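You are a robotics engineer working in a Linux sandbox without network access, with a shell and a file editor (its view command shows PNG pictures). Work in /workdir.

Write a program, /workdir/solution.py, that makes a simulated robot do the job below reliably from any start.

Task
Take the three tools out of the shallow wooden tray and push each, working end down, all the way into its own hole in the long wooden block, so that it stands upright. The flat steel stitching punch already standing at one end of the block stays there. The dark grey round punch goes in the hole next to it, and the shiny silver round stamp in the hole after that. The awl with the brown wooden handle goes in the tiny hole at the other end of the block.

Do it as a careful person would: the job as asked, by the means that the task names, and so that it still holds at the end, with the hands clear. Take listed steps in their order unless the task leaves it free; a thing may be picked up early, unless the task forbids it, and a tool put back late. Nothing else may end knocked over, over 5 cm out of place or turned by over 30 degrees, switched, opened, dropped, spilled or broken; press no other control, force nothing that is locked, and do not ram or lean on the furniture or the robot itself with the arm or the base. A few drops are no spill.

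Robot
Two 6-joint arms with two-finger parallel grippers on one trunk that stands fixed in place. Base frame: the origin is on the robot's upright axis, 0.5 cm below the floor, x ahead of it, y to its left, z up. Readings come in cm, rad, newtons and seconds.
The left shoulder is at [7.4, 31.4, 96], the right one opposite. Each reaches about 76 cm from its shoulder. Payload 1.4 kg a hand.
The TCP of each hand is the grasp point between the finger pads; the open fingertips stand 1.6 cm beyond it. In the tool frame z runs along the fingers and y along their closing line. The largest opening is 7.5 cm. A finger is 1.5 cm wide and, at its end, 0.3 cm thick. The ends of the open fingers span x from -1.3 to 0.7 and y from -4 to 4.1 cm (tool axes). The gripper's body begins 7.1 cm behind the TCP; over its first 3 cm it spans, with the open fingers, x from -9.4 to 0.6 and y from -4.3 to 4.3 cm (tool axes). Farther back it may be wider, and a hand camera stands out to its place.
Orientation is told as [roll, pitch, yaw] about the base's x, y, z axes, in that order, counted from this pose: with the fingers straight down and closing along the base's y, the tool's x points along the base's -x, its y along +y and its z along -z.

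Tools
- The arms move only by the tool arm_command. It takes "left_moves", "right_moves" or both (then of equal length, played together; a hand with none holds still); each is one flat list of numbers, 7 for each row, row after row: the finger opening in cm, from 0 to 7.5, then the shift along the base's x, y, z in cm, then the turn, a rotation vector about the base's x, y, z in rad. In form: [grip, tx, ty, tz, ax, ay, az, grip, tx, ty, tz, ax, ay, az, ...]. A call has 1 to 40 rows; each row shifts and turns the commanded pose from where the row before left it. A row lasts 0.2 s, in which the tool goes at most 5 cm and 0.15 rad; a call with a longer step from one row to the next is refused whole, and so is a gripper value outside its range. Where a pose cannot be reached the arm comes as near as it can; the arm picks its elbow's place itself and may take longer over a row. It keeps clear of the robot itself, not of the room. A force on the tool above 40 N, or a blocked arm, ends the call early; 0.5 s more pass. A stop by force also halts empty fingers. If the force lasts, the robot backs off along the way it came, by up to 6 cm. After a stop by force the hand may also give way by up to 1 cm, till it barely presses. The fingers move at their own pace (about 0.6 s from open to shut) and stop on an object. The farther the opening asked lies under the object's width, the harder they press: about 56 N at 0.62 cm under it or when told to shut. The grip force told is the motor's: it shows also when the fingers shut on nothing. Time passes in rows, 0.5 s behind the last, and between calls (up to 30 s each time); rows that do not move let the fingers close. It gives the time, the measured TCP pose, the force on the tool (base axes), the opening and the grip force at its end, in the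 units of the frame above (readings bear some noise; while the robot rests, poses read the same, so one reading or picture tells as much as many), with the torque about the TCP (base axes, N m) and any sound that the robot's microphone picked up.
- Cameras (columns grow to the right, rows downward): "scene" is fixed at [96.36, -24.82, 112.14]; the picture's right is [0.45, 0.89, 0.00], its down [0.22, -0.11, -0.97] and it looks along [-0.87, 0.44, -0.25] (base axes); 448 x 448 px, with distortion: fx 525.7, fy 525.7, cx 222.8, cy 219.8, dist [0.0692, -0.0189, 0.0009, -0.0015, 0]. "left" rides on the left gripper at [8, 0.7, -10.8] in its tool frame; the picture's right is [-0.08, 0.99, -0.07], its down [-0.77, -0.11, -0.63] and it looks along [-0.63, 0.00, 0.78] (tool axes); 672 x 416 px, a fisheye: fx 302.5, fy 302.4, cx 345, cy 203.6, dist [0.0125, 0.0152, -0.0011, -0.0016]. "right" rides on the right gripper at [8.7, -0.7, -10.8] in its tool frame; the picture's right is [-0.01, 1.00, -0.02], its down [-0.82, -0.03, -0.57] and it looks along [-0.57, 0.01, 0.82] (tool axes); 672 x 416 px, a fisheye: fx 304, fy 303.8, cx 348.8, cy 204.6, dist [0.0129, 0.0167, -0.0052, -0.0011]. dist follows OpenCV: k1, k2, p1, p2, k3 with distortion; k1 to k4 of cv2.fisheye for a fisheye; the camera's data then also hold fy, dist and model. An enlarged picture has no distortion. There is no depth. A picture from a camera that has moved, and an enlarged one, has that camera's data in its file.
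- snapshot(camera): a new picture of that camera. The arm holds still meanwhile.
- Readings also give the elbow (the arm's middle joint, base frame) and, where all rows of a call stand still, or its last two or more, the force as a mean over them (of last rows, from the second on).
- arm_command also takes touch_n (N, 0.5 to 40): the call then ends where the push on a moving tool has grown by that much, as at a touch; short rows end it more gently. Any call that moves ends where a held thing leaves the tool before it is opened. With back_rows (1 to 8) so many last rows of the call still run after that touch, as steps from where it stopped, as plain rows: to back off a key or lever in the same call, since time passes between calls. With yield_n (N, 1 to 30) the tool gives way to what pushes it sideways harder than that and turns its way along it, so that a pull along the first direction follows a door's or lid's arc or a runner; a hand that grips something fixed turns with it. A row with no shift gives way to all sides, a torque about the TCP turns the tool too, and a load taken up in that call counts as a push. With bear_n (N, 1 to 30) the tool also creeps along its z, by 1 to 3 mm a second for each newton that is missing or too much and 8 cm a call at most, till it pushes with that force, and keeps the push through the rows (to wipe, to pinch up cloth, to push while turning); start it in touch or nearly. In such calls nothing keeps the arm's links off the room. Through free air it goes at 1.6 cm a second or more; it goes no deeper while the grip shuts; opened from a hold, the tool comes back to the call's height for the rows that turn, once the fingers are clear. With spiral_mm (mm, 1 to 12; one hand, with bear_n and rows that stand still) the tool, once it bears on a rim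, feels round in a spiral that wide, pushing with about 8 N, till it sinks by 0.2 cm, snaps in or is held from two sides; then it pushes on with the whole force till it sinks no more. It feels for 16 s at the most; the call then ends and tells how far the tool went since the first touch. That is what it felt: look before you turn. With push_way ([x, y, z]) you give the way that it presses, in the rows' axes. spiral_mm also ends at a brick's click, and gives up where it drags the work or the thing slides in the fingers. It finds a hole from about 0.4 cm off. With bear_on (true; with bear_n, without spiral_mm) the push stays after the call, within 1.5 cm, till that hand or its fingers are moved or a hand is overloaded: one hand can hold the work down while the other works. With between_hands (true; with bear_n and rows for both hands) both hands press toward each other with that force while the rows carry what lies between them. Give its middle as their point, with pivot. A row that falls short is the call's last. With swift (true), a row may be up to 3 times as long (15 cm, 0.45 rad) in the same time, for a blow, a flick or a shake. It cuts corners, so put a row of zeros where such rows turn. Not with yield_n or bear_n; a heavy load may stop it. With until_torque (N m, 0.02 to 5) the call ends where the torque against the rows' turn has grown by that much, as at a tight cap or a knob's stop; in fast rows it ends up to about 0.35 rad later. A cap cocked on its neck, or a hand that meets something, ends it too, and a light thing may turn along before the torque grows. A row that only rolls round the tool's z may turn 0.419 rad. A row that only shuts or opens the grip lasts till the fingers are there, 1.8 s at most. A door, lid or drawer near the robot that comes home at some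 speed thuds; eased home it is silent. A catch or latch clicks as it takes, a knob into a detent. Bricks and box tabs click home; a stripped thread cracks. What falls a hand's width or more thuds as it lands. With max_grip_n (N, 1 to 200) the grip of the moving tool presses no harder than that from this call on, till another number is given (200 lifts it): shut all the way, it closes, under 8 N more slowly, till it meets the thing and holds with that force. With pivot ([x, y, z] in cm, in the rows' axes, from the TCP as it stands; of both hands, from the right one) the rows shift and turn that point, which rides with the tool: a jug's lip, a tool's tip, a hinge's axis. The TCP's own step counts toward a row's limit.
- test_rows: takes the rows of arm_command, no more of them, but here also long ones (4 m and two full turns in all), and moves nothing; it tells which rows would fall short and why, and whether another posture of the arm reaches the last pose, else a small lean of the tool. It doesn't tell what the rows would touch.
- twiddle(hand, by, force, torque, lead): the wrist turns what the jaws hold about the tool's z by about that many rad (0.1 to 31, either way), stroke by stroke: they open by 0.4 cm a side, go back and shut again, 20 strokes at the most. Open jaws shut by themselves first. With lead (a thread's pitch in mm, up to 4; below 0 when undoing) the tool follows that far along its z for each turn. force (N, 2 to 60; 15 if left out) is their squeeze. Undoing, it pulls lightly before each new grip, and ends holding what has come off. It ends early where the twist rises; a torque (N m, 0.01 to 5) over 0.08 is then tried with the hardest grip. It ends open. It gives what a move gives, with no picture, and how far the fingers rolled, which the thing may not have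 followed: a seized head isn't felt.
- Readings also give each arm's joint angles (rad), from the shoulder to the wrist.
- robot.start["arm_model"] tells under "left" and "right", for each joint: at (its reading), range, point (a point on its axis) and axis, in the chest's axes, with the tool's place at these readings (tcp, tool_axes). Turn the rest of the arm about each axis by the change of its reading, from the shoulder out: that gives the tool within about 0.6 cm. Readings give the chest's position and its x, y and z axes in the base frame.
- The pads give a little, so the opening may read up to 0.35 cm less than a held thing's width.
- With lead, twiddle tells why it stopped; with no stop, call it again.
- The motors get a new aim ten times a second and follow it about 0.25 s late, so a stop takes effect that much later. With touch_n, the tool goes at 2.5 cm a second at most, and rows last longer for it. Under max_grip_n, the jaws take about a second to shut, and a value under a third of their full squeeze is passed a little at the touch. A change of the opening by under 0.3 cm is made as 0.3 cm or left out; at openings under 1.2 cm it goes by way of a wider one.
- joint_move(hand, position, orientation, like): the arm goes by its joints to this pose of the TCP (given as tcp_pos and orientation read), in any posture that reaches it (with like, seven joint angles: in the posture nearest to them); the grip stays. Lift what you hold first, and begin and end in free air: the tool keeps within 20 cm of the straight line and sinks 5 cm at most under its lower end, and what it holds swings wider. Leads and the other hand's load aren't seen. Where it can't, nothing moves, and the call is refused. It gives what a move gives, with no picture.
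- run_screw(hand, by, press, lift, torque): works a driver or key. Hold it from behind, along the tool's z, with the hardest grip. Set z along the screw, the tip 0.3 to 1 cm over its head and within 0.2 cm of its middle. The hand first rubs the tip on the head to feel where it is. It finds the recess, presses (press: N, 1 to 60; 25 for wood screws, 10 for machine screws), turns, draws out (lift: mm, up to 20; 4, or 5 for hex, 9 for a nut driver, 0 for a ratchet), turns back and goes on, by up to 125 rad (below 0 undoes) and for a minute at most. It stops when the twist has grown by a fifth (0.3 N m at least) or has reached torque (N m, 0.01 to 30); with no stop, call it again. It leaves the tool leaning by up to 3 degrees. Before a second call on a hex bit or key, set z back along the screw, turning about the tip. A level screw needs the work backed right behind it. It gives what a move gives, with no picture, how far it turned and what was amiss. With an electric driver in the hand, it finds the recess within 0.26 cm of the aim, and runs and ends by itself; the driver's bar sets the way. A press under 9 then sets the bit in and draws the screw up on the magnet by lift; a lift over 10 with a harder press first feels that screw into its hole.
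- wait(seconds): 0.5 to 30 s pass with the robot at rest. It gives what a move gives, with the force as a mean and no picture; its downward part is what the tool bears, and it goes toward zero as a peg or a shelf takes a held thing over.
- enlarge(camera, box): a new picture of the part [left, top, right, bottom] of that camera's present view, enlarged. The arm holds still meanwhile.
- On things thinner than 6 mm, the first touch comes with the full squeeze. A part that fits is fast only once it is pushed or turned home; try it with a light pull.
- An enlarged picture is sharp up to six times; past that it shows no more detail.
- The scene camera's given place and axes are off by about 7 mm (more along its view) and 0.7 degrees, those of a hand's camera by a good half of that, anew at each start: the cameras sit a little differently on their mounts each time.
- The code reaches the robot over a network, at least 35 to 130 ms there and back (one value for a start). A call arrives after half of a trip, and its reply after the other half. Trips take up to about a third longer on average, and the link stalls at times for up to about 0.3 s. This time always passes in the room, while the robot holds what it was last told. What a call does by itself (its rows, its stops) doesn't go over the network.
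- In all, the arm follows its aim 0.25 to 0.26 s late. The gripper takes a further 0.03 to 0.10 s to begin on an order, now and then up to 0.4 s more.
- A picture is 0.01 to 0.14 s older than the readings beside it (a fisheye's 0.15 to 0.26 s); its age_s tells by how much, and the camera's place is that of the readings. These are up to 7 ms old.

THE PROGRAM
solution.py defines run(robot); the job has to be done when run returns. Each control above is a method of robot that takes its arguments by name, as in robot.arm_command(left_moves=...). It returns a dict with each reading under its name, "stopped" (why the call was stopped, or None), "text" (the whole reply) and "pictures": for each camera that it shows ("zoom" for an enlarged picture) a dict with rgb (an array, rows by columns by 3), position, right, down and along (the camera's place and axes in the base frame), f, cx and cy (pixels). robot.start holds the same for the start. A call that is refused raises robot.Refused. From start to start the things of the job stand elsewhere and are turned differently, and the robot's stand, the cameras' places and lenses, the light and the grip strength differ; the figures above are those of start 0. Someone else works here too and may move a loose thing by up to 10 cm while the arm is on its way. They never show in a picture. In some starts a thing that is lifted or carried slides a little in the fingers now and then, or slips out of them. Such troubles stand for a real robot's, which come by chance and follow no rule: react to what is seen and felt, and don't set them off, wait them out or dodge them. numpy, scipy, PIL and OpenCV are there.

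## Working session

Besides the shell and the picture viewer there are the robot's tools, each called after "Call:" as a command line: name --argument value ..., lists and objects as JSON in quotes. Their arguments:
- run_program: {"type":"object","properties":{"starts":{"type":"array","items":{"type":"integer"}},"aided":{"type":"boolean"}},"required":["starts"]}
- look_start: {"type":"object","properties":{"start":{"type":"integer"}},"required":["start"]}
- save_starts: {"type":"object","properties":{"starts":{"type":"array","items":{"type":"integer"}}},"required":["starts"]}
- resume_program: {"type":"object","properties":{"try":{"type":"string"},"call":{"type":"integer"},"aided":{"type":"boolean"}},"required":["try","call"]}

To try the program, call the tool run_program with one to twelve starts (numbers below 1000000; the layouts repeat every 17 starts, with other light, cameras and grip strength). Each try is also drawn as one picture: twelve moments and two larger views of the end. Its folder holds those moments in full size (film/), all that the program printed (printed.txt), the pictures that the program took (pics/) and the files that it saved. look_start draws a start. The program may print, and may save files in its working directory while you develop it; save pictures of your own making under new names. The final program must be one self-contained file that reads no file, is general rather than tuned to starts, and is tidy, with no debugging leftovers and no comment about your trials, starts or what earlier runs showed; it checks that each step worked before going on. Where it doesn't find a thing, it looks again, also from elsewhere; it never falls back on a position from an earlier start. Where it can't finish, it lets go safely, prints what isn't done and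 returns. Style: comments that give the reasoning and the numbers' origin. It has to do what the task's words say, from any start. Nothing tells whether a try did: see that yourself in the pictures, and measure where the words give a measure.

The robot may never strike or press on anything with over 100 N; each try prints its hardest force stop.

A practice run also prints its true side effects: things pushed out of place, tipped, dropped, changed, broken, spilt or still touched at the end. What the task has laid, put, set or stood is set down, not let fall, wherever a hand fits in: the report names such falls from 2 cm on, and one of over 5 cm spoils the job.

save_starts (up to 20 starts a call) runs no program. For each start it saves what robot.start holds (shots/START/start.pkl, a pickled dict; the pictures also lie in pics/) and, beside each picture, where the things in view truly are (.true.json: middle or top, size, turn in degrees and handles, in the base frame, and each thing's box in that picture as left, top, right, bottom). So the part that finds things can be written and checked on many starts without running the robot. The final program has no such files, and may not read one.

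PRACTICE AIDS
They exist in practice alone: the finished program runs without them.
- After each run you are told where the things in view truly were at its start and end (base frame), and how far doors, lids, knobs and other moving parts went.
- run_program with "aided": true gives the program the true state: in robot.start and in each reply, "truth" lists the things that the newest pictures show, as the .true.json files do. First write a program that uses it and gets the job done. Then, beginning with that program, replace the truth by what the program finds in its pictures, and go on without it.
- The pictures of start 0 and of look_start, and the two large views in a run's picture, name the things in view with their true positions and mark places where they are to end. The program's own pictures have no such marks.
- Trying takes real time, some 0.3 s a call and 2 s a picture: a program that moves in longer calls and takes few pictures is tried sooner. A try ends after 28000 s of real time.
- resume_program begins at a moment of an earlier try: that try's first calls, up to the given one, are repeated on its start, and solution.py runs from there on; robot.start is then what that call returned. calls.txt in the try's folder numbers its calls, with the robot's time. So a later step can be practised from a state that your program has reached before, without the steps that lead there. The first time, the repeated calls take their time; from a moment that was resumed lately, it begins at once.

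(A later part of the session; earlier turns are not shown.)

View /workdir/dev/m.png

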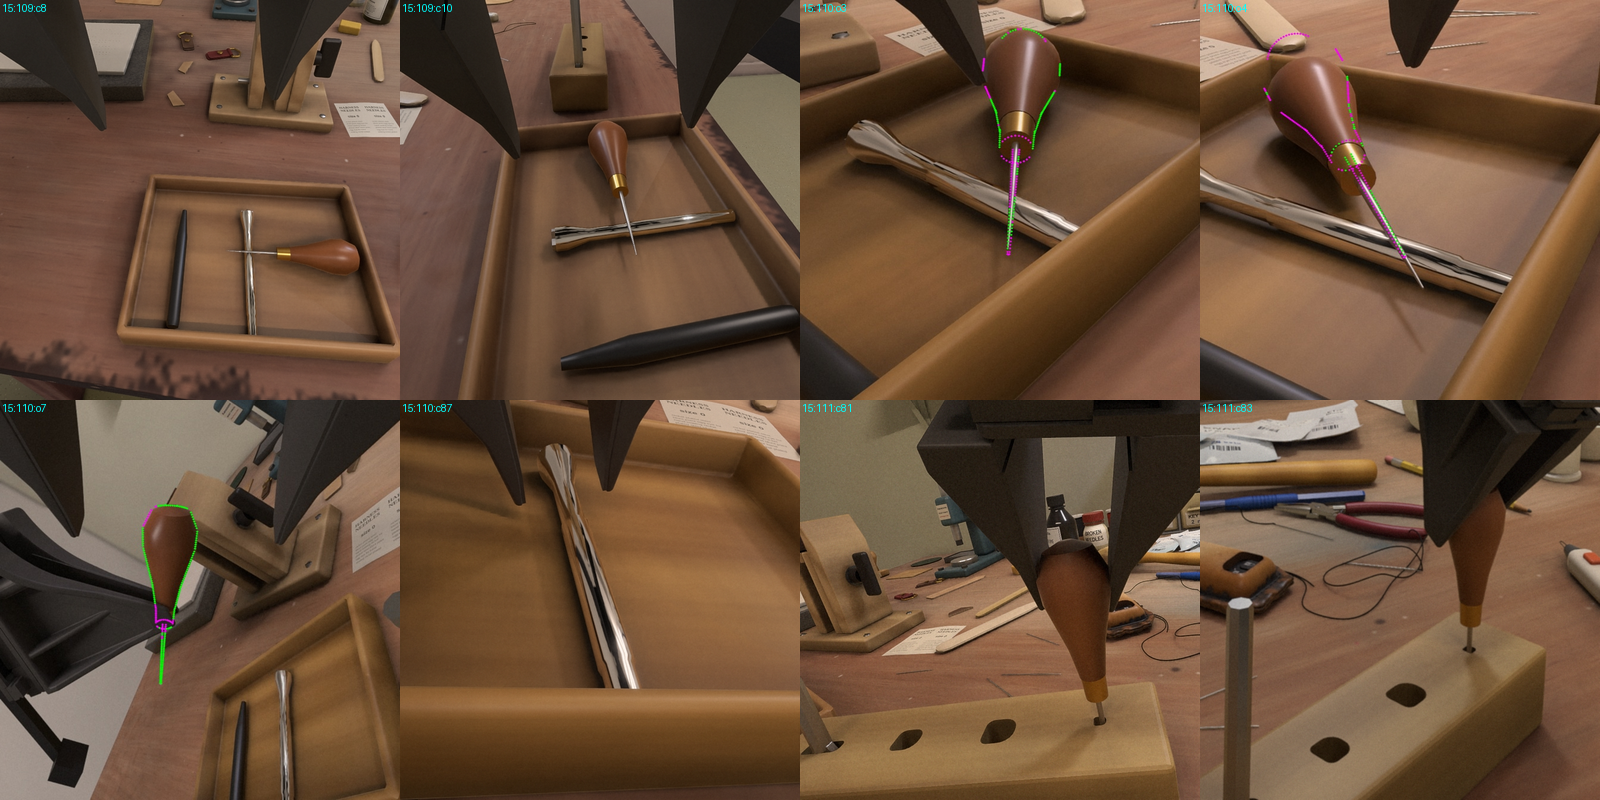

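```bash
cd /workdir && wc -l src/* && cat src/a_head.py src/b_things.py
```

```text
  104 src/a_head.py
  135 src/b_things.py
  365 src/c_vision.py
  232 src/d_arm.py
  613 src/e_job.py
 1449 total
"""Stand the awl, the stamp and the round punch in their holes of the tool block.

The wrists cannot turn a lying tool upright in one grasp, and one arm seldom
reaches both tray and block. So one hand lifts a tool near its middle, the other
takes it over at its rear end and lowers it into its hole, and the first watches
from the side. The arms' readings are off by up to a centimetre and some degrees
while the holes leave 2 mm of play, so every fine move is made from what a hand's
own camera sees: known outlines are fitted to the edges in enlarged pictures.

Lengths are in cm, angles in rad. A pose is a pair (place, matrix of axes).
"""
import itertools

import cv2
import numpy as np
from scipy.spatial import cKDTree
from scipy.spatial.distance import cdist
from scipy.spatial.transform import Rotation

DEG = np.pi / 180
UP = np.array([0.0, 0.0, 1.0])


# ------------------------------------------------------------------ geometry

def first(pair):
    return pair[0]


def unit(v):
    v = np.asarray(v, float)
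    return v / (np.linalg.norm(v, axis=-1, keepdims=True) + 1e-12)


def rot(vector):
    return Rotation.from_rotvec(vector).as_matrix()


def rotvec(matrix):
    return Rotation.from_matrix(matrix).as_rotvec()


def heading(angle):
    return np.array([np.cos(angle), np.sin(angle), 0.0])


def azimuth(v):
    return np.arctan2(v[..., 1], v[..., 0])


def across(v, axis):
    """The part of v at right angles to the unit vector axis."""
    return v - (v @ axis) * axis


def turn_between(a, b):
    """Rotation vector of the shortest turn from direction a to direction b."""
    normal = np.cross(a, b)
    return unit(normal) * np.arctan2(np.linalg.norm(normal), a @ b)


def frame(x, z):
    """Axes with this x, and z as near to the given one as it can be."""
    x = unit(x)
    z = unit(across(z, x))
    return np.column_stack([x, np.cross(z, x), z])


def compose(a, b):
    """The pose b, given in the frame of a (which may be a stack of poses)."""
    return a[0] + a[1] @ b[0], a[1] @ b[1]


def inverse(a):
    return -a[1].T @ a[0], a[1].T


def placed(pose, points):
    return pose[0] + np.asarray(points, float) @ pose[1].T


def turned_about(pose, point, vector):
    turn = rot(vector)
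    return point + turn @ (pose[0] - point), turn @ pose[1]


def shifted(pose, by):
    return pose[0] + by, pose[1]


def backed(pose, by):
    """The pose moved by a vector in its own axes."""
    return compose(pose, (np.asarray(by, float), np.eye(3)))


def balls(centres, radii):
    return np.column_stack([centres, np.broadcast_to(radii, len(centres))])


def gap_between(some, others):
    """The least distance between two sets of balls."""
    return (cdist(some[:, :3], others[:, :3]) - some[:, 3:] - others[:, 3]).min()


# -------------------------------------------------------------------- shapes
# All shapes were measured in enlarged pictures. An outline is a list of points
# with their tangents, in the thing's own frame, as seen from the place `eye`.

def traced(lines, step):
    """An outline along these lines of corner points."""
    points, tangents = [], []
    for line in lines:
        way = np.r_[0, np.cumsum(np.linalg.norm(np.diff(line, axis=0), axis=1))]
        at = np.linspace(0, way[-1], max(10, int(way[-1] / step)), endpoint=False)
        here, ahead = (np.column_stack([np.interp(w, way, c) for c in line.T]) for w in (at, at + 0.01))
        points.append(here)
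        tangents.append(unit(ahead - here))
    return np.vstack(points), np.vstack(tangents)


class Tool:
    """A round tool. Its frame has the origin at the working end, x to the rear."""

    signed = False      # it may be lighter or darker than what lies behind it

    def __init__(self, name, hole, profile, rims, front_grip, rear_grip):
        self.name, self.hole = name, hole
        self.stations, self.radii = np.array(profile, float).T
        self.length = self.stations[-1]
        self.rims = rims
        self.front_grip, self.rear_grip = front_grip, rear_grip

    def radius(self, station):
        return np.interp(station, self.stations, self.radii)

    def at(self, pose, station):
        return pose[0] + np.multiply.outer(station, pose[1][:, 0])

    def middle(self, pose):
        return self.at(pose, self.length / 2)

    def ends(self, pose):
        return self.at(pose, [0, self.length])

    def reversed(self, pose):
        return self.at(pose, self.length), pose[1] * [-1, -1, 1]

    def balls(self, pose):
        stations = np.linspace(0, self.length - 0.5, 12)
        return balls(self.at(pose, stations), self.radius(stations))

    def outline(self, eye, step, part=None):
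        start, end = part or (0.0, self.length)
        s = np.arange(start + step / 2, end, step)
        r = self.radius(s)
        slope = (self.radius(s + 1e-3) - self.radius(s - 1e-3)) / 2e-3
        away = max(np.hypot(eye[1], eye[2]), 1e-6)
        axis = np.array([1.0, 0, 0])
        near = np.array([0, eye[1], eye[2]]) / away
        side = np.cross(axis, near)
        # On the outline the surface's normal is at right angles to the line of sight.
        cos = (r + slope * (eye[0] - s)) / away
        seen = np.abs(cos) < 0.9
        s, r, slope, cos = (a[seen, None] for a in (s, r, slope, cos))
        points, tangents = [], []
        for sign in (-1, 1):
            out = cos * near + sign * np.sqrt(1 - cos ** 2) * side
            points.append(s * axis + r * out)
            tangents.append(axis + slope * out)
        # Of a rim, the far half is outline where its face shows, else the near half.
        for station, radius, faces in self.rims:
            if start <= station <= end:
                half = -near if (eye[0] - station) * faces > 0 else near
                a = np.linspace(-1, 1, max(3, int(2.5 * radius / step)))[:, None]
                points.append(station * axis + radius * (np.cos(a) * half + np.sin(a) * side))
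                tangents.append(np.cos(a) * side - np.sin(a) * half)
        return np.vstack(points), np.vstack(tangents)


# Profiles are (distance from the working end, radius); rims add the way they face.
AWL = Tool("awl", 0,
           [(0, .025), (4.39, .095), (4.4, .49), (5.5, .54), (5.55, .56), (7, .8), (9.25, 1.4),
            (10.3, 1.44), (11.3, 1.0), (11.5, .35)],
           [(0, .025, -1), (4.4, .49, -1), (4.4, .49, 1), (11.3, 1.0, 1)], 5.1, 9.7)
STAMP = Tool("round stamp", 1,
             [(0, .55), (.18, .55), (.19, .65), (.8, .65), (2, .35), (4, .35), (4.1, .4), (9, .4),
              (9.1, .35), (10.5, .35)],
             [(.19, .65, -1), (10.5, .35, 1)], 3.5, 8.9)
PUNCH = Tool("round punch", 2,
             [(0, .21), (2.75, .5), (9.6, .5), (10, .43)],
             [(0, .21, -1), (10, .43, 1)], 3.5, 8.7)
TOOLS = (AWL, STAMP, PUNCH)


class Block:
    """The openings in the block's top. Its frame has the origin in the middle of
    that face, x toward the stitching punch and z up."""

    signed = True       # an opening is always darker than the wood around it
    SIZE = np.array([20.0, 5.5, 4.0])
    DEPTH = 3.2
    # Place along x, length, width, corner radii at the -x and the +x side.
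    HOLES = [(-7.2, .55, .55, .23, .13), (-2.4, 1.55, 1.55, .66, .38),
             (2.4, 1.35, 1.35, .58, .33), (7.2, 2.0, 1.05, .42, .3)]
    # The last one is turned like the stitching punch in it: it only tells the ends apart.
    EXACT = (0, 1, 2)
    PLACES = np.array([(hole[0], 0, 0) for hole in HOLES])

    def outline(self, eye, step, part=None):
        a = np.linspace(0, 2 * np.pi, 97) + 0.01
        out = np.column_stack([np.cos(a), np.sin(a), 0 * a])
        rings = []
        for index in part:
            x, length, width, *radii = self.HOLES[index]
            r = np.where(out[:, :1] < 0, *radii)
            rings.append([x, 0, 0] + np.sign(out) * ([length / 2, width / 2, 0] - r) + r * out)
        return traced(rings, step)


BLOCK = Block()


class Fingers:
    """The wide open fingers as their own camera sees them, in the tool frame."""

    signed = True       # black plastic
    # Along the outer front edge, over the tip and back along the inner rear edge;
    # y counts from the pad.
    EDGE = np.array([(.55, .92, -1.8), (.55, .63, -.9), (.55, .33, 1.2), (.5, .21, 1.56), (.5, .05, 1.56),
                     (.3, .02, 1.6), (-.5, .02, 1.6), (-2.1, .05, .1)])

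    def __init__(self, gap):
        self.gap = gap

    def outline(self, eye, step, part=None):
        edge = self.EDGE + [0, self.gap / 2, 0]
        return traced([edge, edge[::-1] * [1, -1, 1]], step)
```

```bash
cd /workdir && cat src/c_vision.py
```

```text
# -------------------------------------------------------------------- vision

class View:
    """An enlarged picture (so without distortion) with its camera and its edges."""

    def __init__(self, picture, shift=0.0):
        self.rgb = np.asarray(picture["rgb"], np.float32)
        self.eye = np.asarray(picture["position"], float) + shift
        self.axes = frame(picture["right"], np.asarray(picture["along"], float))
        self.f = picture["f"]
        self.centre = np.array([picture["cx"], picture["cy"]])
        self.size = np.array(self.rgb.shape[1::-1])
        self._find_edges()

    def _find_edges(self):
        """Colour edges to a fraction of a pixel. Their weight levels off at a few
        times the picture's own grain: the outline of the mirror-like stamp against
        wood is faint, and has to count as much as the highlights inside it."""
        smooth = cv2.GaussianBlur(self.rgb, (0, 0), 0.8)
        gx, gy = (cv2.Scharr(smooth, cv2.CV_32F, *d) / 32 for d in ((1, 0), (0, 1)))
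        xx, yy, xy = (gx * gx).sum(2), (gy * gy).sum(2), (gx * gy).sum(2)
        size = np.sqrt((xx + yy + np.hypot(xx - yy, 2 * xy)) / 2)
        angle = np.arctan2(*(cv2.GaussianBlur(a, (0, 0), 0.8) for a in (2 * xy, xx - yy))) / 2
        nx, ny = np.cos(angle), np.sin(angle)
        v, u = np.indices(size.shape, np.float32)
        before, after = (cv2.remap(size, u + k * nx, v + k * ny, cv2.INTER_LINEAR) for k in (-1, 1))
        grain = max(np.percentile(size, 35), 0.5)
        # Sharpening leaves a faint echo beside each strong edge; drop those.
        strongest = cv2.dilate(size, np.ones((5, 5), np.uint8))
        ridge = (size >= before) & (size > after) & (size > 2.5 * grain) & (size > 0.2 * strongest)
        size, before, after = size[ridge], before[ridge], after[ridge]
        normal = np.column_stack([nx[ridge], ny[ridge]])
        offset = (after - before) / (2 * (2 * size - before - after))
        lighter = gx[ridge].sum(1) * normal[:, 0] + gy[ridge].sum(1) * normal[:, 1]
        self.edges = np.column_stack([u[ridge], v[ridge]]) + normal * offset[:, None]
        self.normals = np.where(lighter[:, None] < 0, -normal, normal)   # dark to light
        self.weights = size ** 2 / (size ** 2 + (4 * grain) ** 2)
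        self.tree = cKDTree(self.edges)

    def pixels(self, points):
        local = (np.asarray(points, float) - self.eye) @ self.axes
        return self.centre + self.f * local[..., :2] / np.maximum(local[..., 2:], 0.1)

    def on_plane(self, pixels, plane):
        """Where these pixels' rays meet the xy plane of the pose `plane`, in its frame."""
        rays = np.column_stack([(pixels - self.centre) / self.f, np.ones(len(pixels))])
        rays = rays @ self.axes.T @ plane[1]
        eye = placed(inverse(plane), self.eye)
        far = -eye[2] / np.where(np.abs(rays[:, 2:]) < 1e-6, 1e-6, rays[:, 2:])
        return eye[:2] + rays[:, :2] * np.where(far > 0, far, 1e4)

    def inside(self, pixels):
        return np.all((pixels > 2) & (pixels < self.size - 3), axis=-1)

    def colours(self, points):
        at = np.clip(self.pixels(points).round(), 0, self.size - 1).astype(int)
        return self.rgb[at[..., 1], at[..., 0]] + 5     # so that ratios of near black stay sane

    def drawn(self, pose, points, tangents):
        """An outline's pixels and its normals in the picture."""
        pixels = self.pixels(placed(pose, points))
        way = unit(self.pixels(placed(pose, points + 0.01 * tangents)) - pixels)
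        return pixels, np.column_stack([-way[:, 1], way[:, 0]])

    def outline(self, shape, pose, step, part):
        return shape.outline(placed(inverse(pose), self.eye), step, part)

    def pull(self, pixels, normals, blur, signed):
        """For each outline point: how far along its normal the best edge near it
        lies (pixels), and how well that edge backs it (0 to 1)."""
        far, near = self.tree.query(pixels, k=10, distance_upper_bound=2.5 * blur + 1)
        found = np.isfinite(far)
        near = np.where(found, near, 0)
        offset = np.einsum("nki,ni->nk", self.edges[near] - pixels[:, None], normals)
        agree = np.einsum("nki,ni->nk", self.normals[near], normals)
        agree = np.clip(((agree if signed else np.abs(agree)) - 0.85) / 0.12, 0, 1)
        backing = found * agree * self.weights[near] * np.exp(-0.5 * (offset / blur) ** 2)
        best = np.arange(len(pixels)), backing.argmax(1)
        return offset[best], backing[best]

    def support(self, shape, pose, part=None):
        """The share of an outline that has an edge within about a pixel."""
        drawn = self.drawn(pose, *self.outline(shape, pose, 0.08, part))
        return float(self.pull(*drawn, 1.2, shape.signed)[1].mean())

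    def cuts(self, tool, pose, stations):
        """Colours across a tool at these stations: five on it, one on either side."""
        side = unit(np.cross(pose[1][:, 0], pose[0] - self.eye))
        middle, width = tool.at(pose, stations), tool.radius(stations)[:, None] * side
        return (self.colours([middle + k * width for k in (-.6, -.3, 0, .3, .6)]),
                self.colours([middle + k * (width + 0.6 * side) for k in (-1, 1)]))

    def contrast(self, tool, pose, stations):
        """How clearly the tool differs there from both its sides (0 to 1). Wood grain
        changes a colour by a tenth or so."""
        own, beside = (np.log(colours) for colours in self.cuts(tool, pose, stations))
        change = np.abs(own - beside[:, None]).max(-1).min(0).mean(0)
        return change ** 2 / (change ** 2 + 0.2 ** 2)


class Chart:
    """A view's edges, cast on a plane and sorted by direction, so that an outline
    can be tried at all shifts within `reach` of the plane's origin at once."""

    WAYS = 24

    def __init__(self, view, plane, reach, margin, cell, signed):
        self.view, self.plane, self.cell = view, plane, cell
        self.ways = self.WAYS if signed else self.WAYS // 2
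        self.reach = np.ceil(np.broadcast_to(reach, 2) / cell).astype(int)
        self.margin = int(margin / cell)
        size = 2 * (self.reach + self.margin) + 1
        places, ways = self._cast(view.edges, view.normals)
        cells = (places / cell).round().astype(int) + size // 2
        on = np.all((cells >= 0) & (cells < size), axis=1)
        cells, ways, weights = cells[on], ways[on], view.weights[on]
        maps = np.zeros((self.ways, *size), np.float32)
        for step in (-1, 0, 1):
            way = ways.round() + step
            share = weights * np.clip(1.7 - np.abs(way - ways), 0, 1)
            np.maximum.at(maps, (way.astype(int) % self.ways, *cells.T), share)
        spread = np.ones((3, 3), np.uint8)
        for layer in maps:
            wide = cv2.dilate(layer, spread)
            layer[:] = np.maximum(np.maximum(layer, 0.9 * wide), 0.5 * cv2.dilate(wide, spread))
            layer -= 0.5 * cv2.blur(layer, (21, 21))    # clutter backs any outline a little
        self.windows = np.lib.stride_tricks.sliding_window_view(
            (100 * maps).astype(np.int8), 2 * self.reach + 1, axis=(1, 2))

    def _cast(self, pixels, normals):
        places = self.view.on_plane(pixels, self.plane)
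        way = self.view.on_plane(pixels + normals[:, ::-1] * [0.5, -0.5], self.plane) - places
        return places, np.arctan2(way[:, 1], way[:, 0]) * self.WAYS / (2 * np.pi)

    def scores(self, shape, pose, part=None, scale=1.0):
        """How well the shape's outline is backed at each shift from this pose."""
        outline = self.view.outline(shape, pose, 3 * self.cell, part)
        places, ways = self._cast(*self.view.drawn(pose, *outline))
        cells = np.clip((scale * places / self.cell).round().astype(int) + self.margin, 0, 2 * self.margin)
        hits = self.windows[ways.round().astype(int) % self.ways, cells[:, 0], cells[:, 1]]
        return hits.sum(0, dtype=np.int16).astype(np.float32) / (100 * len(hits))

    def peak(self, scores):
        """The best score and its shift in the base frame."""
        at = np.unravel_index(scores.argmax(), scores.shape)
        return float(scores[at]), self.plane[1][:, :2] @ ((np.array(at) - self.reach) * self.cell)


def fit(shape, pose, sights, slack=1.0, tilt=0.1, blurs=(3, 2, 2, 1.5, 1.5, 1, 1, 1)):
    """Draw a pose onto the edges of one or more views (Gauss-Newton).

    A sight is (view, link, part): link leads from the pose's frame to the view's.
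    slack (cm) and tilt (rad) tell how far off the pose may be; they decide what the
    pictures leave open. Outline points count as good to a pixel: single ones are
    better, but their errors are not independent."""
    prior = np.diag(1 / np.r_[slack * np.ones(3), tilt * np.ones(3)] ** 2)
    moved, pivot = np.zeros(6), None
    for blur in blurs:
        matrix, vector = prior.copy(), -prior @ moved
        for view, link, part in sights:
            seen = compose(link, pose)
            points, tangents = view.outline(shape, seen, 0.08, part)
            pivot = points.mean(0) if pivot is None else pivot
            pixels, normals = view.drawn(seen, points, tangents)
            offset, backing = view.pull(pixels, normals, blur, shape.signed)
            # Pixels along the normal for each cm that a point moves, in the shape's axes.
            slope = np.column_stack([((view.pixels(placed(seen, points + 0.01 * e)) - pixels) * normals).sum(1)
                                     for e in np.eye(3)]) / 0.01
            rows = np.hstack([slope, np.cross(points - pivot, slope)])
            matrix += rows.T @ (rows * backing[:, None])
            vector += rows.T @ (offset * backing)
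        step = np.linalg.solve(matrix, vector)
        moved += step
        turn = rot(step[3:])
        pose = compose(pose, (pivot + step[:3] - turn @ pivot, turn))
    return pose


SAME = (np.zeros(3), np.eye(3))


def seek(view, shape, pose, part, reach, swing, depth):
    """The best backed poses near a guess, shifted across the line of sight by up to
    `reach` and turned about it by up to `swing`: one for each of some distances, up
    to `depth` nearer or farther."""
    points = placed(pose, view.outline(shape, pose, 0.3, part)[0])
    middle = (points.min(0) + points.max(0)) / 2
    size, distance = np.linalg.norm(points - middle, axis=1).max(), np.linalg.norm(view.eye - middle)
    toward = (view.eye - middle) / distance
    cell = max(2 * distance / view.f, reach / 50)
    chart = Chart(view, (middle, frame(across(view.axes[:, 0], toward), toward)), reach, 1.5 * size, cell, shape.signed)

    def steps(limit, cells):
        step = cells * cell / size
        return step * np.arange(-round(limit / step), round(limit / step) + 1)

    turns = [turned_about(pose, middle, angle * toward) for angle in steps(swing, 2.5)]
    for scale in 1 + steps(depth / distance, 1.7):
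        _, shift, (place, axes) = max(((*chart.peak(chart.scores(shape, turned, part, scale)), turned)
                                       for turned in turns), key=first)
        yield place - middle + view.eye + (middle + shift - view.eye) / scale, axes


def backing(tool, pose, sights):
    return np.mean([view.support(tool, compose(link, pose), part) for view, link, part in sights])


def ending(tool, pose, sights):
    """How clearly the tool's body stops where its ends should be (up to 1)."""
    near = np.linspace(0.05, 1.2, 8)
    steps = [view.contrast(tool, compose(link, pose), end + inward * np.r_[near, -near]) @ np.repeat([1, -1], 8) / 8
             for view, link, part in sights for end, inward in ((0, 1), (tool.length, -1))
             if not part or part[0] <= end <= part[1]]
    return sum(steps) / (2 * len(sights))


def merit(tool, pose, sights):
    """A shaft's long sides back its outline wherever that is slid to, and the streaks
    mirrored in the stamp back one that is too small. So the ends count as well."""
    return backing(tool, pose, sights) + ending(tool, pose, sights) / 2


def settle(tool, pose, view, part=None):
    """Fit a tool to one view without changing its distance."""
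    facing = pose[0], frame(pose[1][:, 0], view.eye - pose[0])
    return fit(tool, facing, [(view, SAME, part)], (0.3, 0.3, 1e-3), 0.03)


def match(tool, guess, view, part, reach, depth):
    """A tool's best pose in one view, up to `reach` beside a guess and `depth` before or behind it."""
    near = seek(view, tool, guess, part, reach, min(8 * reach, 16) * DEG, depth)
    return max((settle(tool, pose, view, part) for pose in near),
               key=lambda pose: merit(tool, pose, [(view, SAME, part)]))


def slid(tool, pose, sights, reach):
    """The best pose along the tool's own axis."""
    return max((backed(pose, [s, 0, 0]) for s in np.arange(-reach, reach + 0.01, 0.05)),
               key=lambda pose: merit(tool, pose, sights))


def locate(tool, pose, sights, reach, slide):
    """A tool's pose, up to `reach` beside a guess and `slide` along it.

    One view tells well only the plane through its camera and the tool's axis: a
    shaft's width is too poor a measure of its distance. So the guess is moved no
    more than it takes to lie in that plane; with two views, to where the planes
    meet. A second round sets the outline again, now that its size is right."""
    for reach, slide in ((reach, slide), (0.25, min(slide, 0.5))):
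        normals, misses = [], []
        for view, link, part in sights:
            guess = compose(link, pose)
            seen = match(tool, guess, view, part, reach, reach / 2 + 0.6 * (not part))
            normal = unit(np.cross(seen[0] - view.eye, seen[1][:, 0]))
            normals.append(normal @ guess[1][:, 1:])
            misses.append((view.eye - tool.ends(guess)) @ normal)
        moves = np.linalg.lstsq(np.array(normals), np.array(misses), rcond=0.05)[0]
        tip, rear = tool.ends(pose) + (pose[1][:, 1:] @ moves).T
        pose = slid(tool, (tip, frame(rear - tip, pose[1][:, 2])), sights, slide)
    return pose


def sized(tool, pose, sights):
    """The merit and the pose at the distance that suits the tool's size in these
    views. Two views from one hand give the distance only to about half a centimetre,
    so that much costs little."""
    found = []
    for farther in np.linspace(-1.2, 1.2, 13):
        poses = [slid(tool, shifted(pose, farther * unit(tool.middle(pose) - sight[0].eye)), [sight], 0.8)
                 for sight in sights]
        merits = [merit(tool, one, [sight]) for one, sight in zip(poses, sights)]
        found.append((np.mean(merits) - 0.1 * farther ** 2, (np.mean([one[0] for one in poses], axis=0), pose[1])))
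    return max(found, key=first)


def looks_like(view, tool, pose):
    """Tell the tools from wooden things and from each other by ratios of colours, which
    hold in any light. Steel has far more blue for its red than the wood beside it; the
    awl's brass collar has a fifth more green for its red than the handle."""
    def tint(colours, channel):
        return np.median(colours[..., channel] / colours[..., 0])

    own, beside = view.cuts(tool, pose, np.linspace(6, 9.5, 15) if tool is AWL else np.linspace(1, 7.5, 25))
    blue = tint(own, 2) / tint(beside, 2)
    if tool is AWL:
        near_side = shifted(pose, 0.4 * unit(across(view.eye - pose[0], pose[1][:, 0])))
        collar = view.cuts(tool, near_side, np.linspace(4.6, 5.3, 5))[0]
        return blue < 1.1 and tint(collar, 1) > 1.1 * tint(own, 1)
    light = np.percentile(own[..., 0], 70) / np.median(beside[..., 0])
    return blue > 1.25 and (light > 0.9) == (tool is STAMP)


def may_stand(view, tool, pose, block):
    """Whether what seems to lie in this pose may really stand in one of the holes."""
    sight = unit(tool.middle(pose) - view.eye)
    misses = np.cross(placed(block, Block.PLACES + 4 * UP) - view.eye, sight)
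    return abs(unit(np.cross(sight, pose[1][:, 0]))[2]) < 0.15 and np.linalg.norm(misses, axis=1).min() < 3


def find_lying(view, tool, middle, reach, cell, block):
    """The pose of a tool that lies within `reach` of this place of its middle, if there is one."""
    chart, sights = Chart(view, (middle, np.eye(3)), reach, 7.5, cell, False), [(view, SAME, None)]
    scores, poses = [], []
    for angle in np.linspace(0, 2 * np.pi, int(14 / cell), endpoint=False):    # a cell and a bit at the ends
        pose = middle - tool.length / 2 * heading(angle), frame(heading(angle), UP)
        score, shift = chart.peak(chart.scores(tool, pose))
        scores.append(score)
        poses.append(shifted(pose, shift))
    peaks = np.flatnonzero((scores >= np.roll(scores, 1)) & (scores >= np.roll(scores, -1)))
    poses = [match(tool, poses[i], view, None, 0.8, 3)      # it may lie on something
             for i in sorted(peaks, key=lambda i: -scores[i])[:6] if scores[i] > 0.25]
    found = [(merit(tool, pose, sights), pose) for pose in poses
             if looks_like(view, tool, pose) and not may_stand(view, tool, pose, block)
             and (tool is AWL or ending(tool, pose, sights) > 0.2)]      # a mere edge has no ends
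    log('    lying', tool.name, *[(round(m, 2), tool.middle(p).round(1)) for m, p in sorted(found, key=first)[::-1][:2]])
    return max([(0.68, None)] + found, key=first)[1]


def find_block(view, middle, reach, angles):
    """The block's support and its pose, sought within `reach` of this middle.

    Each opening is sought by itself; then the four are put together in a row, with
    some give, since the plane's height and tilt are only roughly known. A row that
    is one hole off scores nearly as well, so the best few are all fitted."""
    cell = max(0.04, np.max(reach) / 350)
    chart = Chart(view, (middle, np.eye(3)), np.asarray(reach) + 8.0, 1.5, cell, True)
    places, give, apart = Block.PLACES[:, 0], int(0.22 / cell), int(1 / cell)

    def around(at, cells):
        return tuple(slice(max(k - cells, 0), max(k + cells + 1, 0)) for k in at)

    def fitted(cells, maps):
        spots, trust = [], []
        for at, scores in zip(cells, maps):
            near = np.zeros_like(scores)
            near[around(at, give + 1)] = 1
            score, shift = chart.peak(near * scores)
            spots.append(middle + shift)
            trust.append(max(score - 0.2, 1e-3))
        way, centre = np.polyfit(places, np.array(spots), 1, w=trust)
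        scale = np.clip(np.linalg.norm(way), 0.85, 1.15)    # a row that seems too long is nearer than the plane
        pose = view.eye + (centre - view.eye) / scale, frame(heading(azimuth(way)), UP)
        pose = fit(BLOCK, pose, [(view, SAME, Block.EXACT)], blurs=(4, 3, 2, 1.5, 1, 1, 0.7, 0.7))
        return view.support(BLOCK, pose, Block.EXACT), pose

    rows = []
    for group in np.array_split(angles, int(np.ptp(angles) / (30 * DEG)) + 1):
        axes = frame(heading(group.mean()), UP)
        maps = [chart.scores(BLOCK, (middle - x * axes[:, 0], axes), [i]) for i, x in enumerate(places)]
        loose = [cv2.dilate(m, np.ones((2 * give + 1,) * 2, np.uint8))[::2, ::2] for m in maps]
        for angle, scale in itertools.product(group, np.arange(0.88, 1.13, 0.03)):
            steps = (scale * places[:, None] * heading(angle)[:2] / (2 * cell)).round().astype(int)
            total = sum(np.roll(m, -step, (0, 1)) for m, step in zip(loose, steps))
            for _ in range(2):
                at = np.unravel_index(total.argmax(), total.shape)
                rows.append((total[at], 2 * (steps + at), maps))
                total[around(at, apart)] = -1
    found = []
    while rows and len(found) < 4:
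        _, cells, maps = max(rows, key=first)
        found.append(fitted(cells, maps))
        rows = [row for row in rows if np.abs(row[1] - cells).max() > 2 * apart]
    return max(found, key=first)
```

```bash
cd /workdir && cat src/d_arm.py
```

```text
# ---------------------------------------------------------------------- arms

class Trouble(Exception):
    """A step has not worked; the text tells what was seen or felt."""


class Hopeless(Trouble):
    """Trying again would not help."""


class Slipped(Trouble):
    def __init__(self, tool, place):
        super().__init__(f"the {tool.name} has slipped out of the fingers")
        self.place = place


PAD = np.array([-0.25, 0, 0.2])         # the middle of the pads, in the tool frame
STAND_OFF = np.array([2.5, 0, -5.0])    # from where a hand comes to take a tool over


def in_hand(station, slant):
    """A tool's pose in a hand that holds it at this station. The working end points
    to the camera's side at a slant of 0, and along the fingers at a right angle."""
    way = np.array([np.cos(slant), 0, np.sin(slant)])
    return PAD + station * way, frame(-way, np.array([0.0, 1, 0]))


def centred(held):
    """A pose in the hand once the pads have closed on it."""
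    return held[0] * [1, 0, 1], frame(held[1][:, 0] * [1, 0, 1], np.array([0.0, 1, 0]))


def eased(rows):
    """Shares of a way that would take so many rows at full pace, with a soft start
    and stop: after a sudden stop the joints come to rest less surely."""
    t = np.linspace(0, 1, int(1.5 * rows) + 4)[1:, None]
    return t * t * (3 - 2 * t)


class Arm:
    """One arm with its gripper and its camera.

    The link lengths and joint ranges are those of robot.start["arm_model"]. The
    joints: a swivel, three hinges in one upright plane, a sideways swing, a roll."""

    UPPER, FORE, BEND, WRIST = 26.4, 25.225, 0.2403, 7.4
    LOW = np.array([-2.0, -1.536, 0.40, -1.536, -1.536, -2.059])
    HIGH = np.array([2.0, 2.059, 3.054, 1.536, 1.536, 2.059])
    # How far friction keeps each joint behind its command. These are the lower ends
    # of what the readings show, so that making up for them never overshoots.
    LAG = np.array([3.0, 10.0, 6.0, 3.0, 3.5, 3.0]) / 1000

    def __init__(self, robot, name):
        self.robot, self.name = robot, name
        self.base = np.array([6.0, 30.0 if name == "left" else -30.0, 96.0])
        self.opening = 7.5
        self.lead = 0.0                     # how far the joints' commands are ahead of them
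        self.other = None
        self.tool = self.held = None        # what it holds, and that thing's pose in the hand
        self.exit = None                    # the pose that leads straight out of a tight place
        self.read(robot.start)
        self.lens = robot.start["pictures"][name]
        axes = frame(self.lens["right"], np.asarray(self.lens["along"], float))
        self.mount = compose(inverse(self.pose), (np.asarray(self.lens["position"], float), axes))
        self.mount_error = np.zeros(3)

    def read(self, reply):
        turn = Rotation.from_euler("xyz", reply[self.name + "_orientation"]).as_matrix()
        self.pose = np.array(reply[self.name + "_tcp_pos"], float), turn @ np.diag([-1.0, 1, -1])
        self.gap = reply[self.name + "_finger_gap"]

    def chain(self, q):
        """The elbow's place, the wrist hinge's, the swing motor's, and the tool's pose."""
        out = heading(q[0])
        upper, fore, last, ahead = (np.sin(a) * out + np.cos(a) * UP for a in (
            q[1], q[1] + q[2] - self.BEND, q[1:4].sum(), q[1:4].sum() + np.pi / 2))
        z = np.cos(q[4]) * last + np.sin(q[4]) * heading(q[0] + np.pi / 2)
        x = np.cos(q[5]) * ahead + np.sin(q[5]) * np.cross(z, ahead)
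        elbow = self.base + 2 * out + self.UPPER * upper
        hinge = elbow + self.FORE * fore
        wrist = hinge + self.WRIST * last
        return elbow, hinge, wrist - 6.5 * ahead, (wrist + 4.4 * x + 16.63 * z, frame(x, z))

    def pose_at(self, q):
        return self.chain(q)[-1]

    def joints(self, pose):
        """The joint angles for a pose, or for a stack of poses."""
        x, y, z = np.moveaxis(pose[1], -1, 0)
        wrist = pose[0] - 4.4 * x - 16.63 * z - self.base
        out = unit(wrist * [1, 1, 0])
        pitch = np.arctan2((z * out).sum(-1), z[..., 2]) % (2 * np.pi)
        swing = np.arcsin(np.clip((z * np.cross(UP, out)).sum(-1), -1, 1))
        ahead = np.cos(pitch)[..., None] * out - np.sin(pitch)[..., None] * UP
        roll = np.arctan2(-(ahead * y).sum(-1), (ahead * x).sum(-1))
        far = (wrist * out).sum(-1) - 2 - self.WRIST * np.sin(pitch)
        high = wrist[..., 2] - self.WRIST * np.cos(pitch)
        cos = (far ** 2 + high ** 2 - self.UPPER ** 2 - self.FORE ** 2) / (2 * self.UPPER * self.FORE)
        elbow = np.arccos(np.clip(cos, -1, 1))      # too far gives a straight arm: out of range
        lift = np.arctan2(far, high) - np.arctan2(self.FORE * np.sin(elbow),
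                                                  self.UPPER + self.FORE * np.cos(elbow))
        elbow = elbow + self.BEND
        return np.stack([azimuth(out), lift, elbow, pitch - lift - elbow, swing, roll], -1)

    def room(self, pose):
        """How far the tightest joint is from the end of its range."""
        q = self.joints(pose)
        return np.minimum(q - self.LOW, self.HIGH - q).min(-1)

    def hand_balls(self, opening):
        """Balls (x, y, z, radius) that cover the hand, in the tool frame; fingers first."""
        edge = np.array([(.55, 2, -4.9), (.55, .6, -.9), (.4, .1, 1.4), (-.4, .1, 1.4), (-3.6, .6, -1.3),
                         (-9.4, 2, -4.8)]) + [0, opening / 2, 0]
        plate = np.array([(-.7, 3, -6.7), (-8.1, 3, -6.7), (-8.1, -3, -6.7), (-.7, -3, -6.7), (-.7, 3, -6.7)])
        return np.vstack([balls(traced([edge, edge * [1, -1, 1]], 1.0)[0], 0.3), balls(traced([plate], 1.8)[0], 1.6),
                          (-4.4, 0, -10, 3.3), (-4.4, 0, -13.5, 3.4), (-4.4, 0, -17, 3.8),     # motors
                          (1.5, 0, -11.7, 1.3), (5, 0, -11.7, 1.3), (8.9, 0, -11.7, 2.2)])     # camera

    def balls(self, pose=None, opening=None):
        """Balls that cover the forearm, the hand and what it holds, in the base frame."""
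        pose = pose or self.pose
        hand = self.hand_balls(opening or self.opening or self.gap)
        if self.tool:
            hand = np.vstack([hand, self.tool.balls(self.held)])
        elbow, hinge, motor, _ = self.chain(self.joints(pose))
        return np.vstack([balls(placed(pose, hand[:, :3]), hand[:, 3]),
                          balls(np.vstack([np.linspace(elbow, hinge, 6), motor]), 4.3)])

    def send(self, rows):
        try:
            reply = self.robot.arm_command(**{self.name + "_moves": np.ravel(rows).tolist()})
        except self.robot.Refused as refusal:
            raise Trouble(f"a move was refused: {refusal}")
        self.read(reply)
        self.other.read(reply)
        return reply["stopped"]

    def check_hold(self):
        """Empty fingers read 0, the thinnest shaft over 0.5."""
        if self.tool and self.gap < 0.3:
            tool, self.tool = self.tool, None
            raise Slipped(tool, tool.middle(compose(self.pose, self.held)))

    def follow(self, path, pressing=False):
        """Go through these joint angles, one to a row. Each joint's command runs ahead
        by its lag, else a joint that turns back would stand still for up to a
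        centimetre of the tool's way."""
        for row in range(0, len(path), 40):
            part = path[row:row + 40]
            now = self.joints(self.pose)
            ways = np.diff(part, axis=0, prepend=now[None]) * len(part)
            leads = self.LAG * np.clip(ways / 0.002, -1, 1)
            poses = [self.pose_at(q) for q in np.vstack([now + self.lead, part + leads])]
            stopped = self.send([[self.opening, *(b[0] - a[0]), *rotvec(b[1] @ a[1].T)]
                                 for a, b in zip(poses, poses[1:])])
            # What a joint is still short of its goal is sag in free air, and pressure in touch.
            self.lead = 0.0 if stopped else leads[-1] + pressing * (part[-1] - self.joints(self.pose))
            self.check_hold()
            self.other.check_hold()
            if not pressing and (stopped or np.linalg.norm(self.pose_at(part[-1])[0] - self.pose[0]) > 3):
                raise Trouble(f"the {self.name} arm was stopped on its way")

    def line(self, start, goal, step):
        """Joint angles for a straight line, by so many cm a row."""
        shift, turn = goal[0] - start[0], rotvec(goal[1] @ start[1].T)
        shares = eased(max(np.linalg.norm(shift) / step, np.linalg.norm(turn) / 0.1))
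        return self.joints((start[0] + shares * shift, rot(shares * turn) @ start[1]))

    def straight(self, pose, step=2.0, pressing=False):
        """The joints are so soft that a goal 1 cm inside something presses on it with about 8 N."""
        self.follow(self.line(self.pose, pose, step), pressing)

    def leave(self):
        if self.exit:
            way_out, self.exit = self.exit, None
            self.straight(way_out, 1.2)

    def arc(self, start, goal):
        """Joint angles for a smooth swing. A straight line between far poses could
        leave the joints' ranges; this way cannot."""
        start, goal = self.joints(start), self.joints(goal)
        poses = [self.pose_at(q) for q in np.linspace(start, goal, 9)]
        # Rows of 3.5 cm and 0.11 rad at most leave room for the lag within a row's limits.
        pace = max(max(np.linalg.norm(b[0] - a[0]) / 3.5, np.linalg.norm(rotvec(b[1] @ a[1].T)) / 0.11)
                   for a, b in zip(poses, poses[1:]))
        return start + (goal - start) * eased(8 * pace)

    def grip(self, opening):
        self.opening = float(opening)
        self.send([self.opening] + [0.0] * 6)

    def take(self, tool, pose, station):
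        """Shut the fingers on a tool in this pose; their gap tells whether they have it."""
        opening = self.opening
        self.grip(0)
        widths = 2 * tool.radius(station + np.linspace(-1, 2, 9))
        log('  take', self.name, self.gap, self.robot.last['left_wrist_force'], self.robot.last['right_wrist_force'])
        if not max(widths.min() - 0.35, 0.3) < self.gap < widths.max() + 0.05:      # the pads give
            gap = self.gap
            self.grip(opening)
            raise Trouble(f"the {self.name} hand missed the {tool.name}: it shut to {gap} cm")
        self.tool, self.held = tool, centred(compose(inverse(self.pose), pose))

    def release(self, tool):
        self.tool = None
        self.grip(max(self.gap, 2 * tool.radius(self.station())) + 1.7)

    def station(self):
        """How far from its working end the tool is held."""
        return placed(inverse(self.held), PAD)[0]

    def look(self, points, margin):
        """An enlarged picture of these points, with a margin in cm around them."""
        local = placed(inverse(compose(self.pose, self.mount)), np.atleast_2d(points))
        angles = np.arctan2(np.hypot(local[:, :1], local[:, 1:2]), local[:, 2:])
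        pixels = [self.lens["cx"], self.lens["cy"]] + self.lens["f"] * angles * unit(local[:, :2])
        pad = self.lens["f"] * margin / np.linalg.norm(local, axis=1, keepdims=True)
        size = np.array(self.lens["rgb"].shape[1::-1])
        low, high = np.clip([(pixels - pad).min(0), (pixels + pad).max(0)], 0, size)
        side = int(np.clip((high - low).max(), size[0] / 6, size[1]))     # sharp up to six times
        left, top = (int(a) for a in np.clip((low + high - side) / 2, 0, size - side))
        reply = self.robot.enlarge(camera=self.name, box=[left, top, left + side, top + side])
        return View(reply["pictures"]["zoom"], self.pose[1] @ self.mount_error)

    def viewpoint(self, target, bearing, dip, distance):
        """The hand's pose that shows the target in the half of the picture that the
        fingers leave free: 19 degrees off the camera's axis."""
        sight = np.cos(dip) * heading(bearing) - np.sin(dip) * UP
        camera = frame(np.cross(UP, sight), sight) @ rot([-19 * DEG, 0, 0])
        return compose((target - distance * sight, camera), inverse(self.mount))
```

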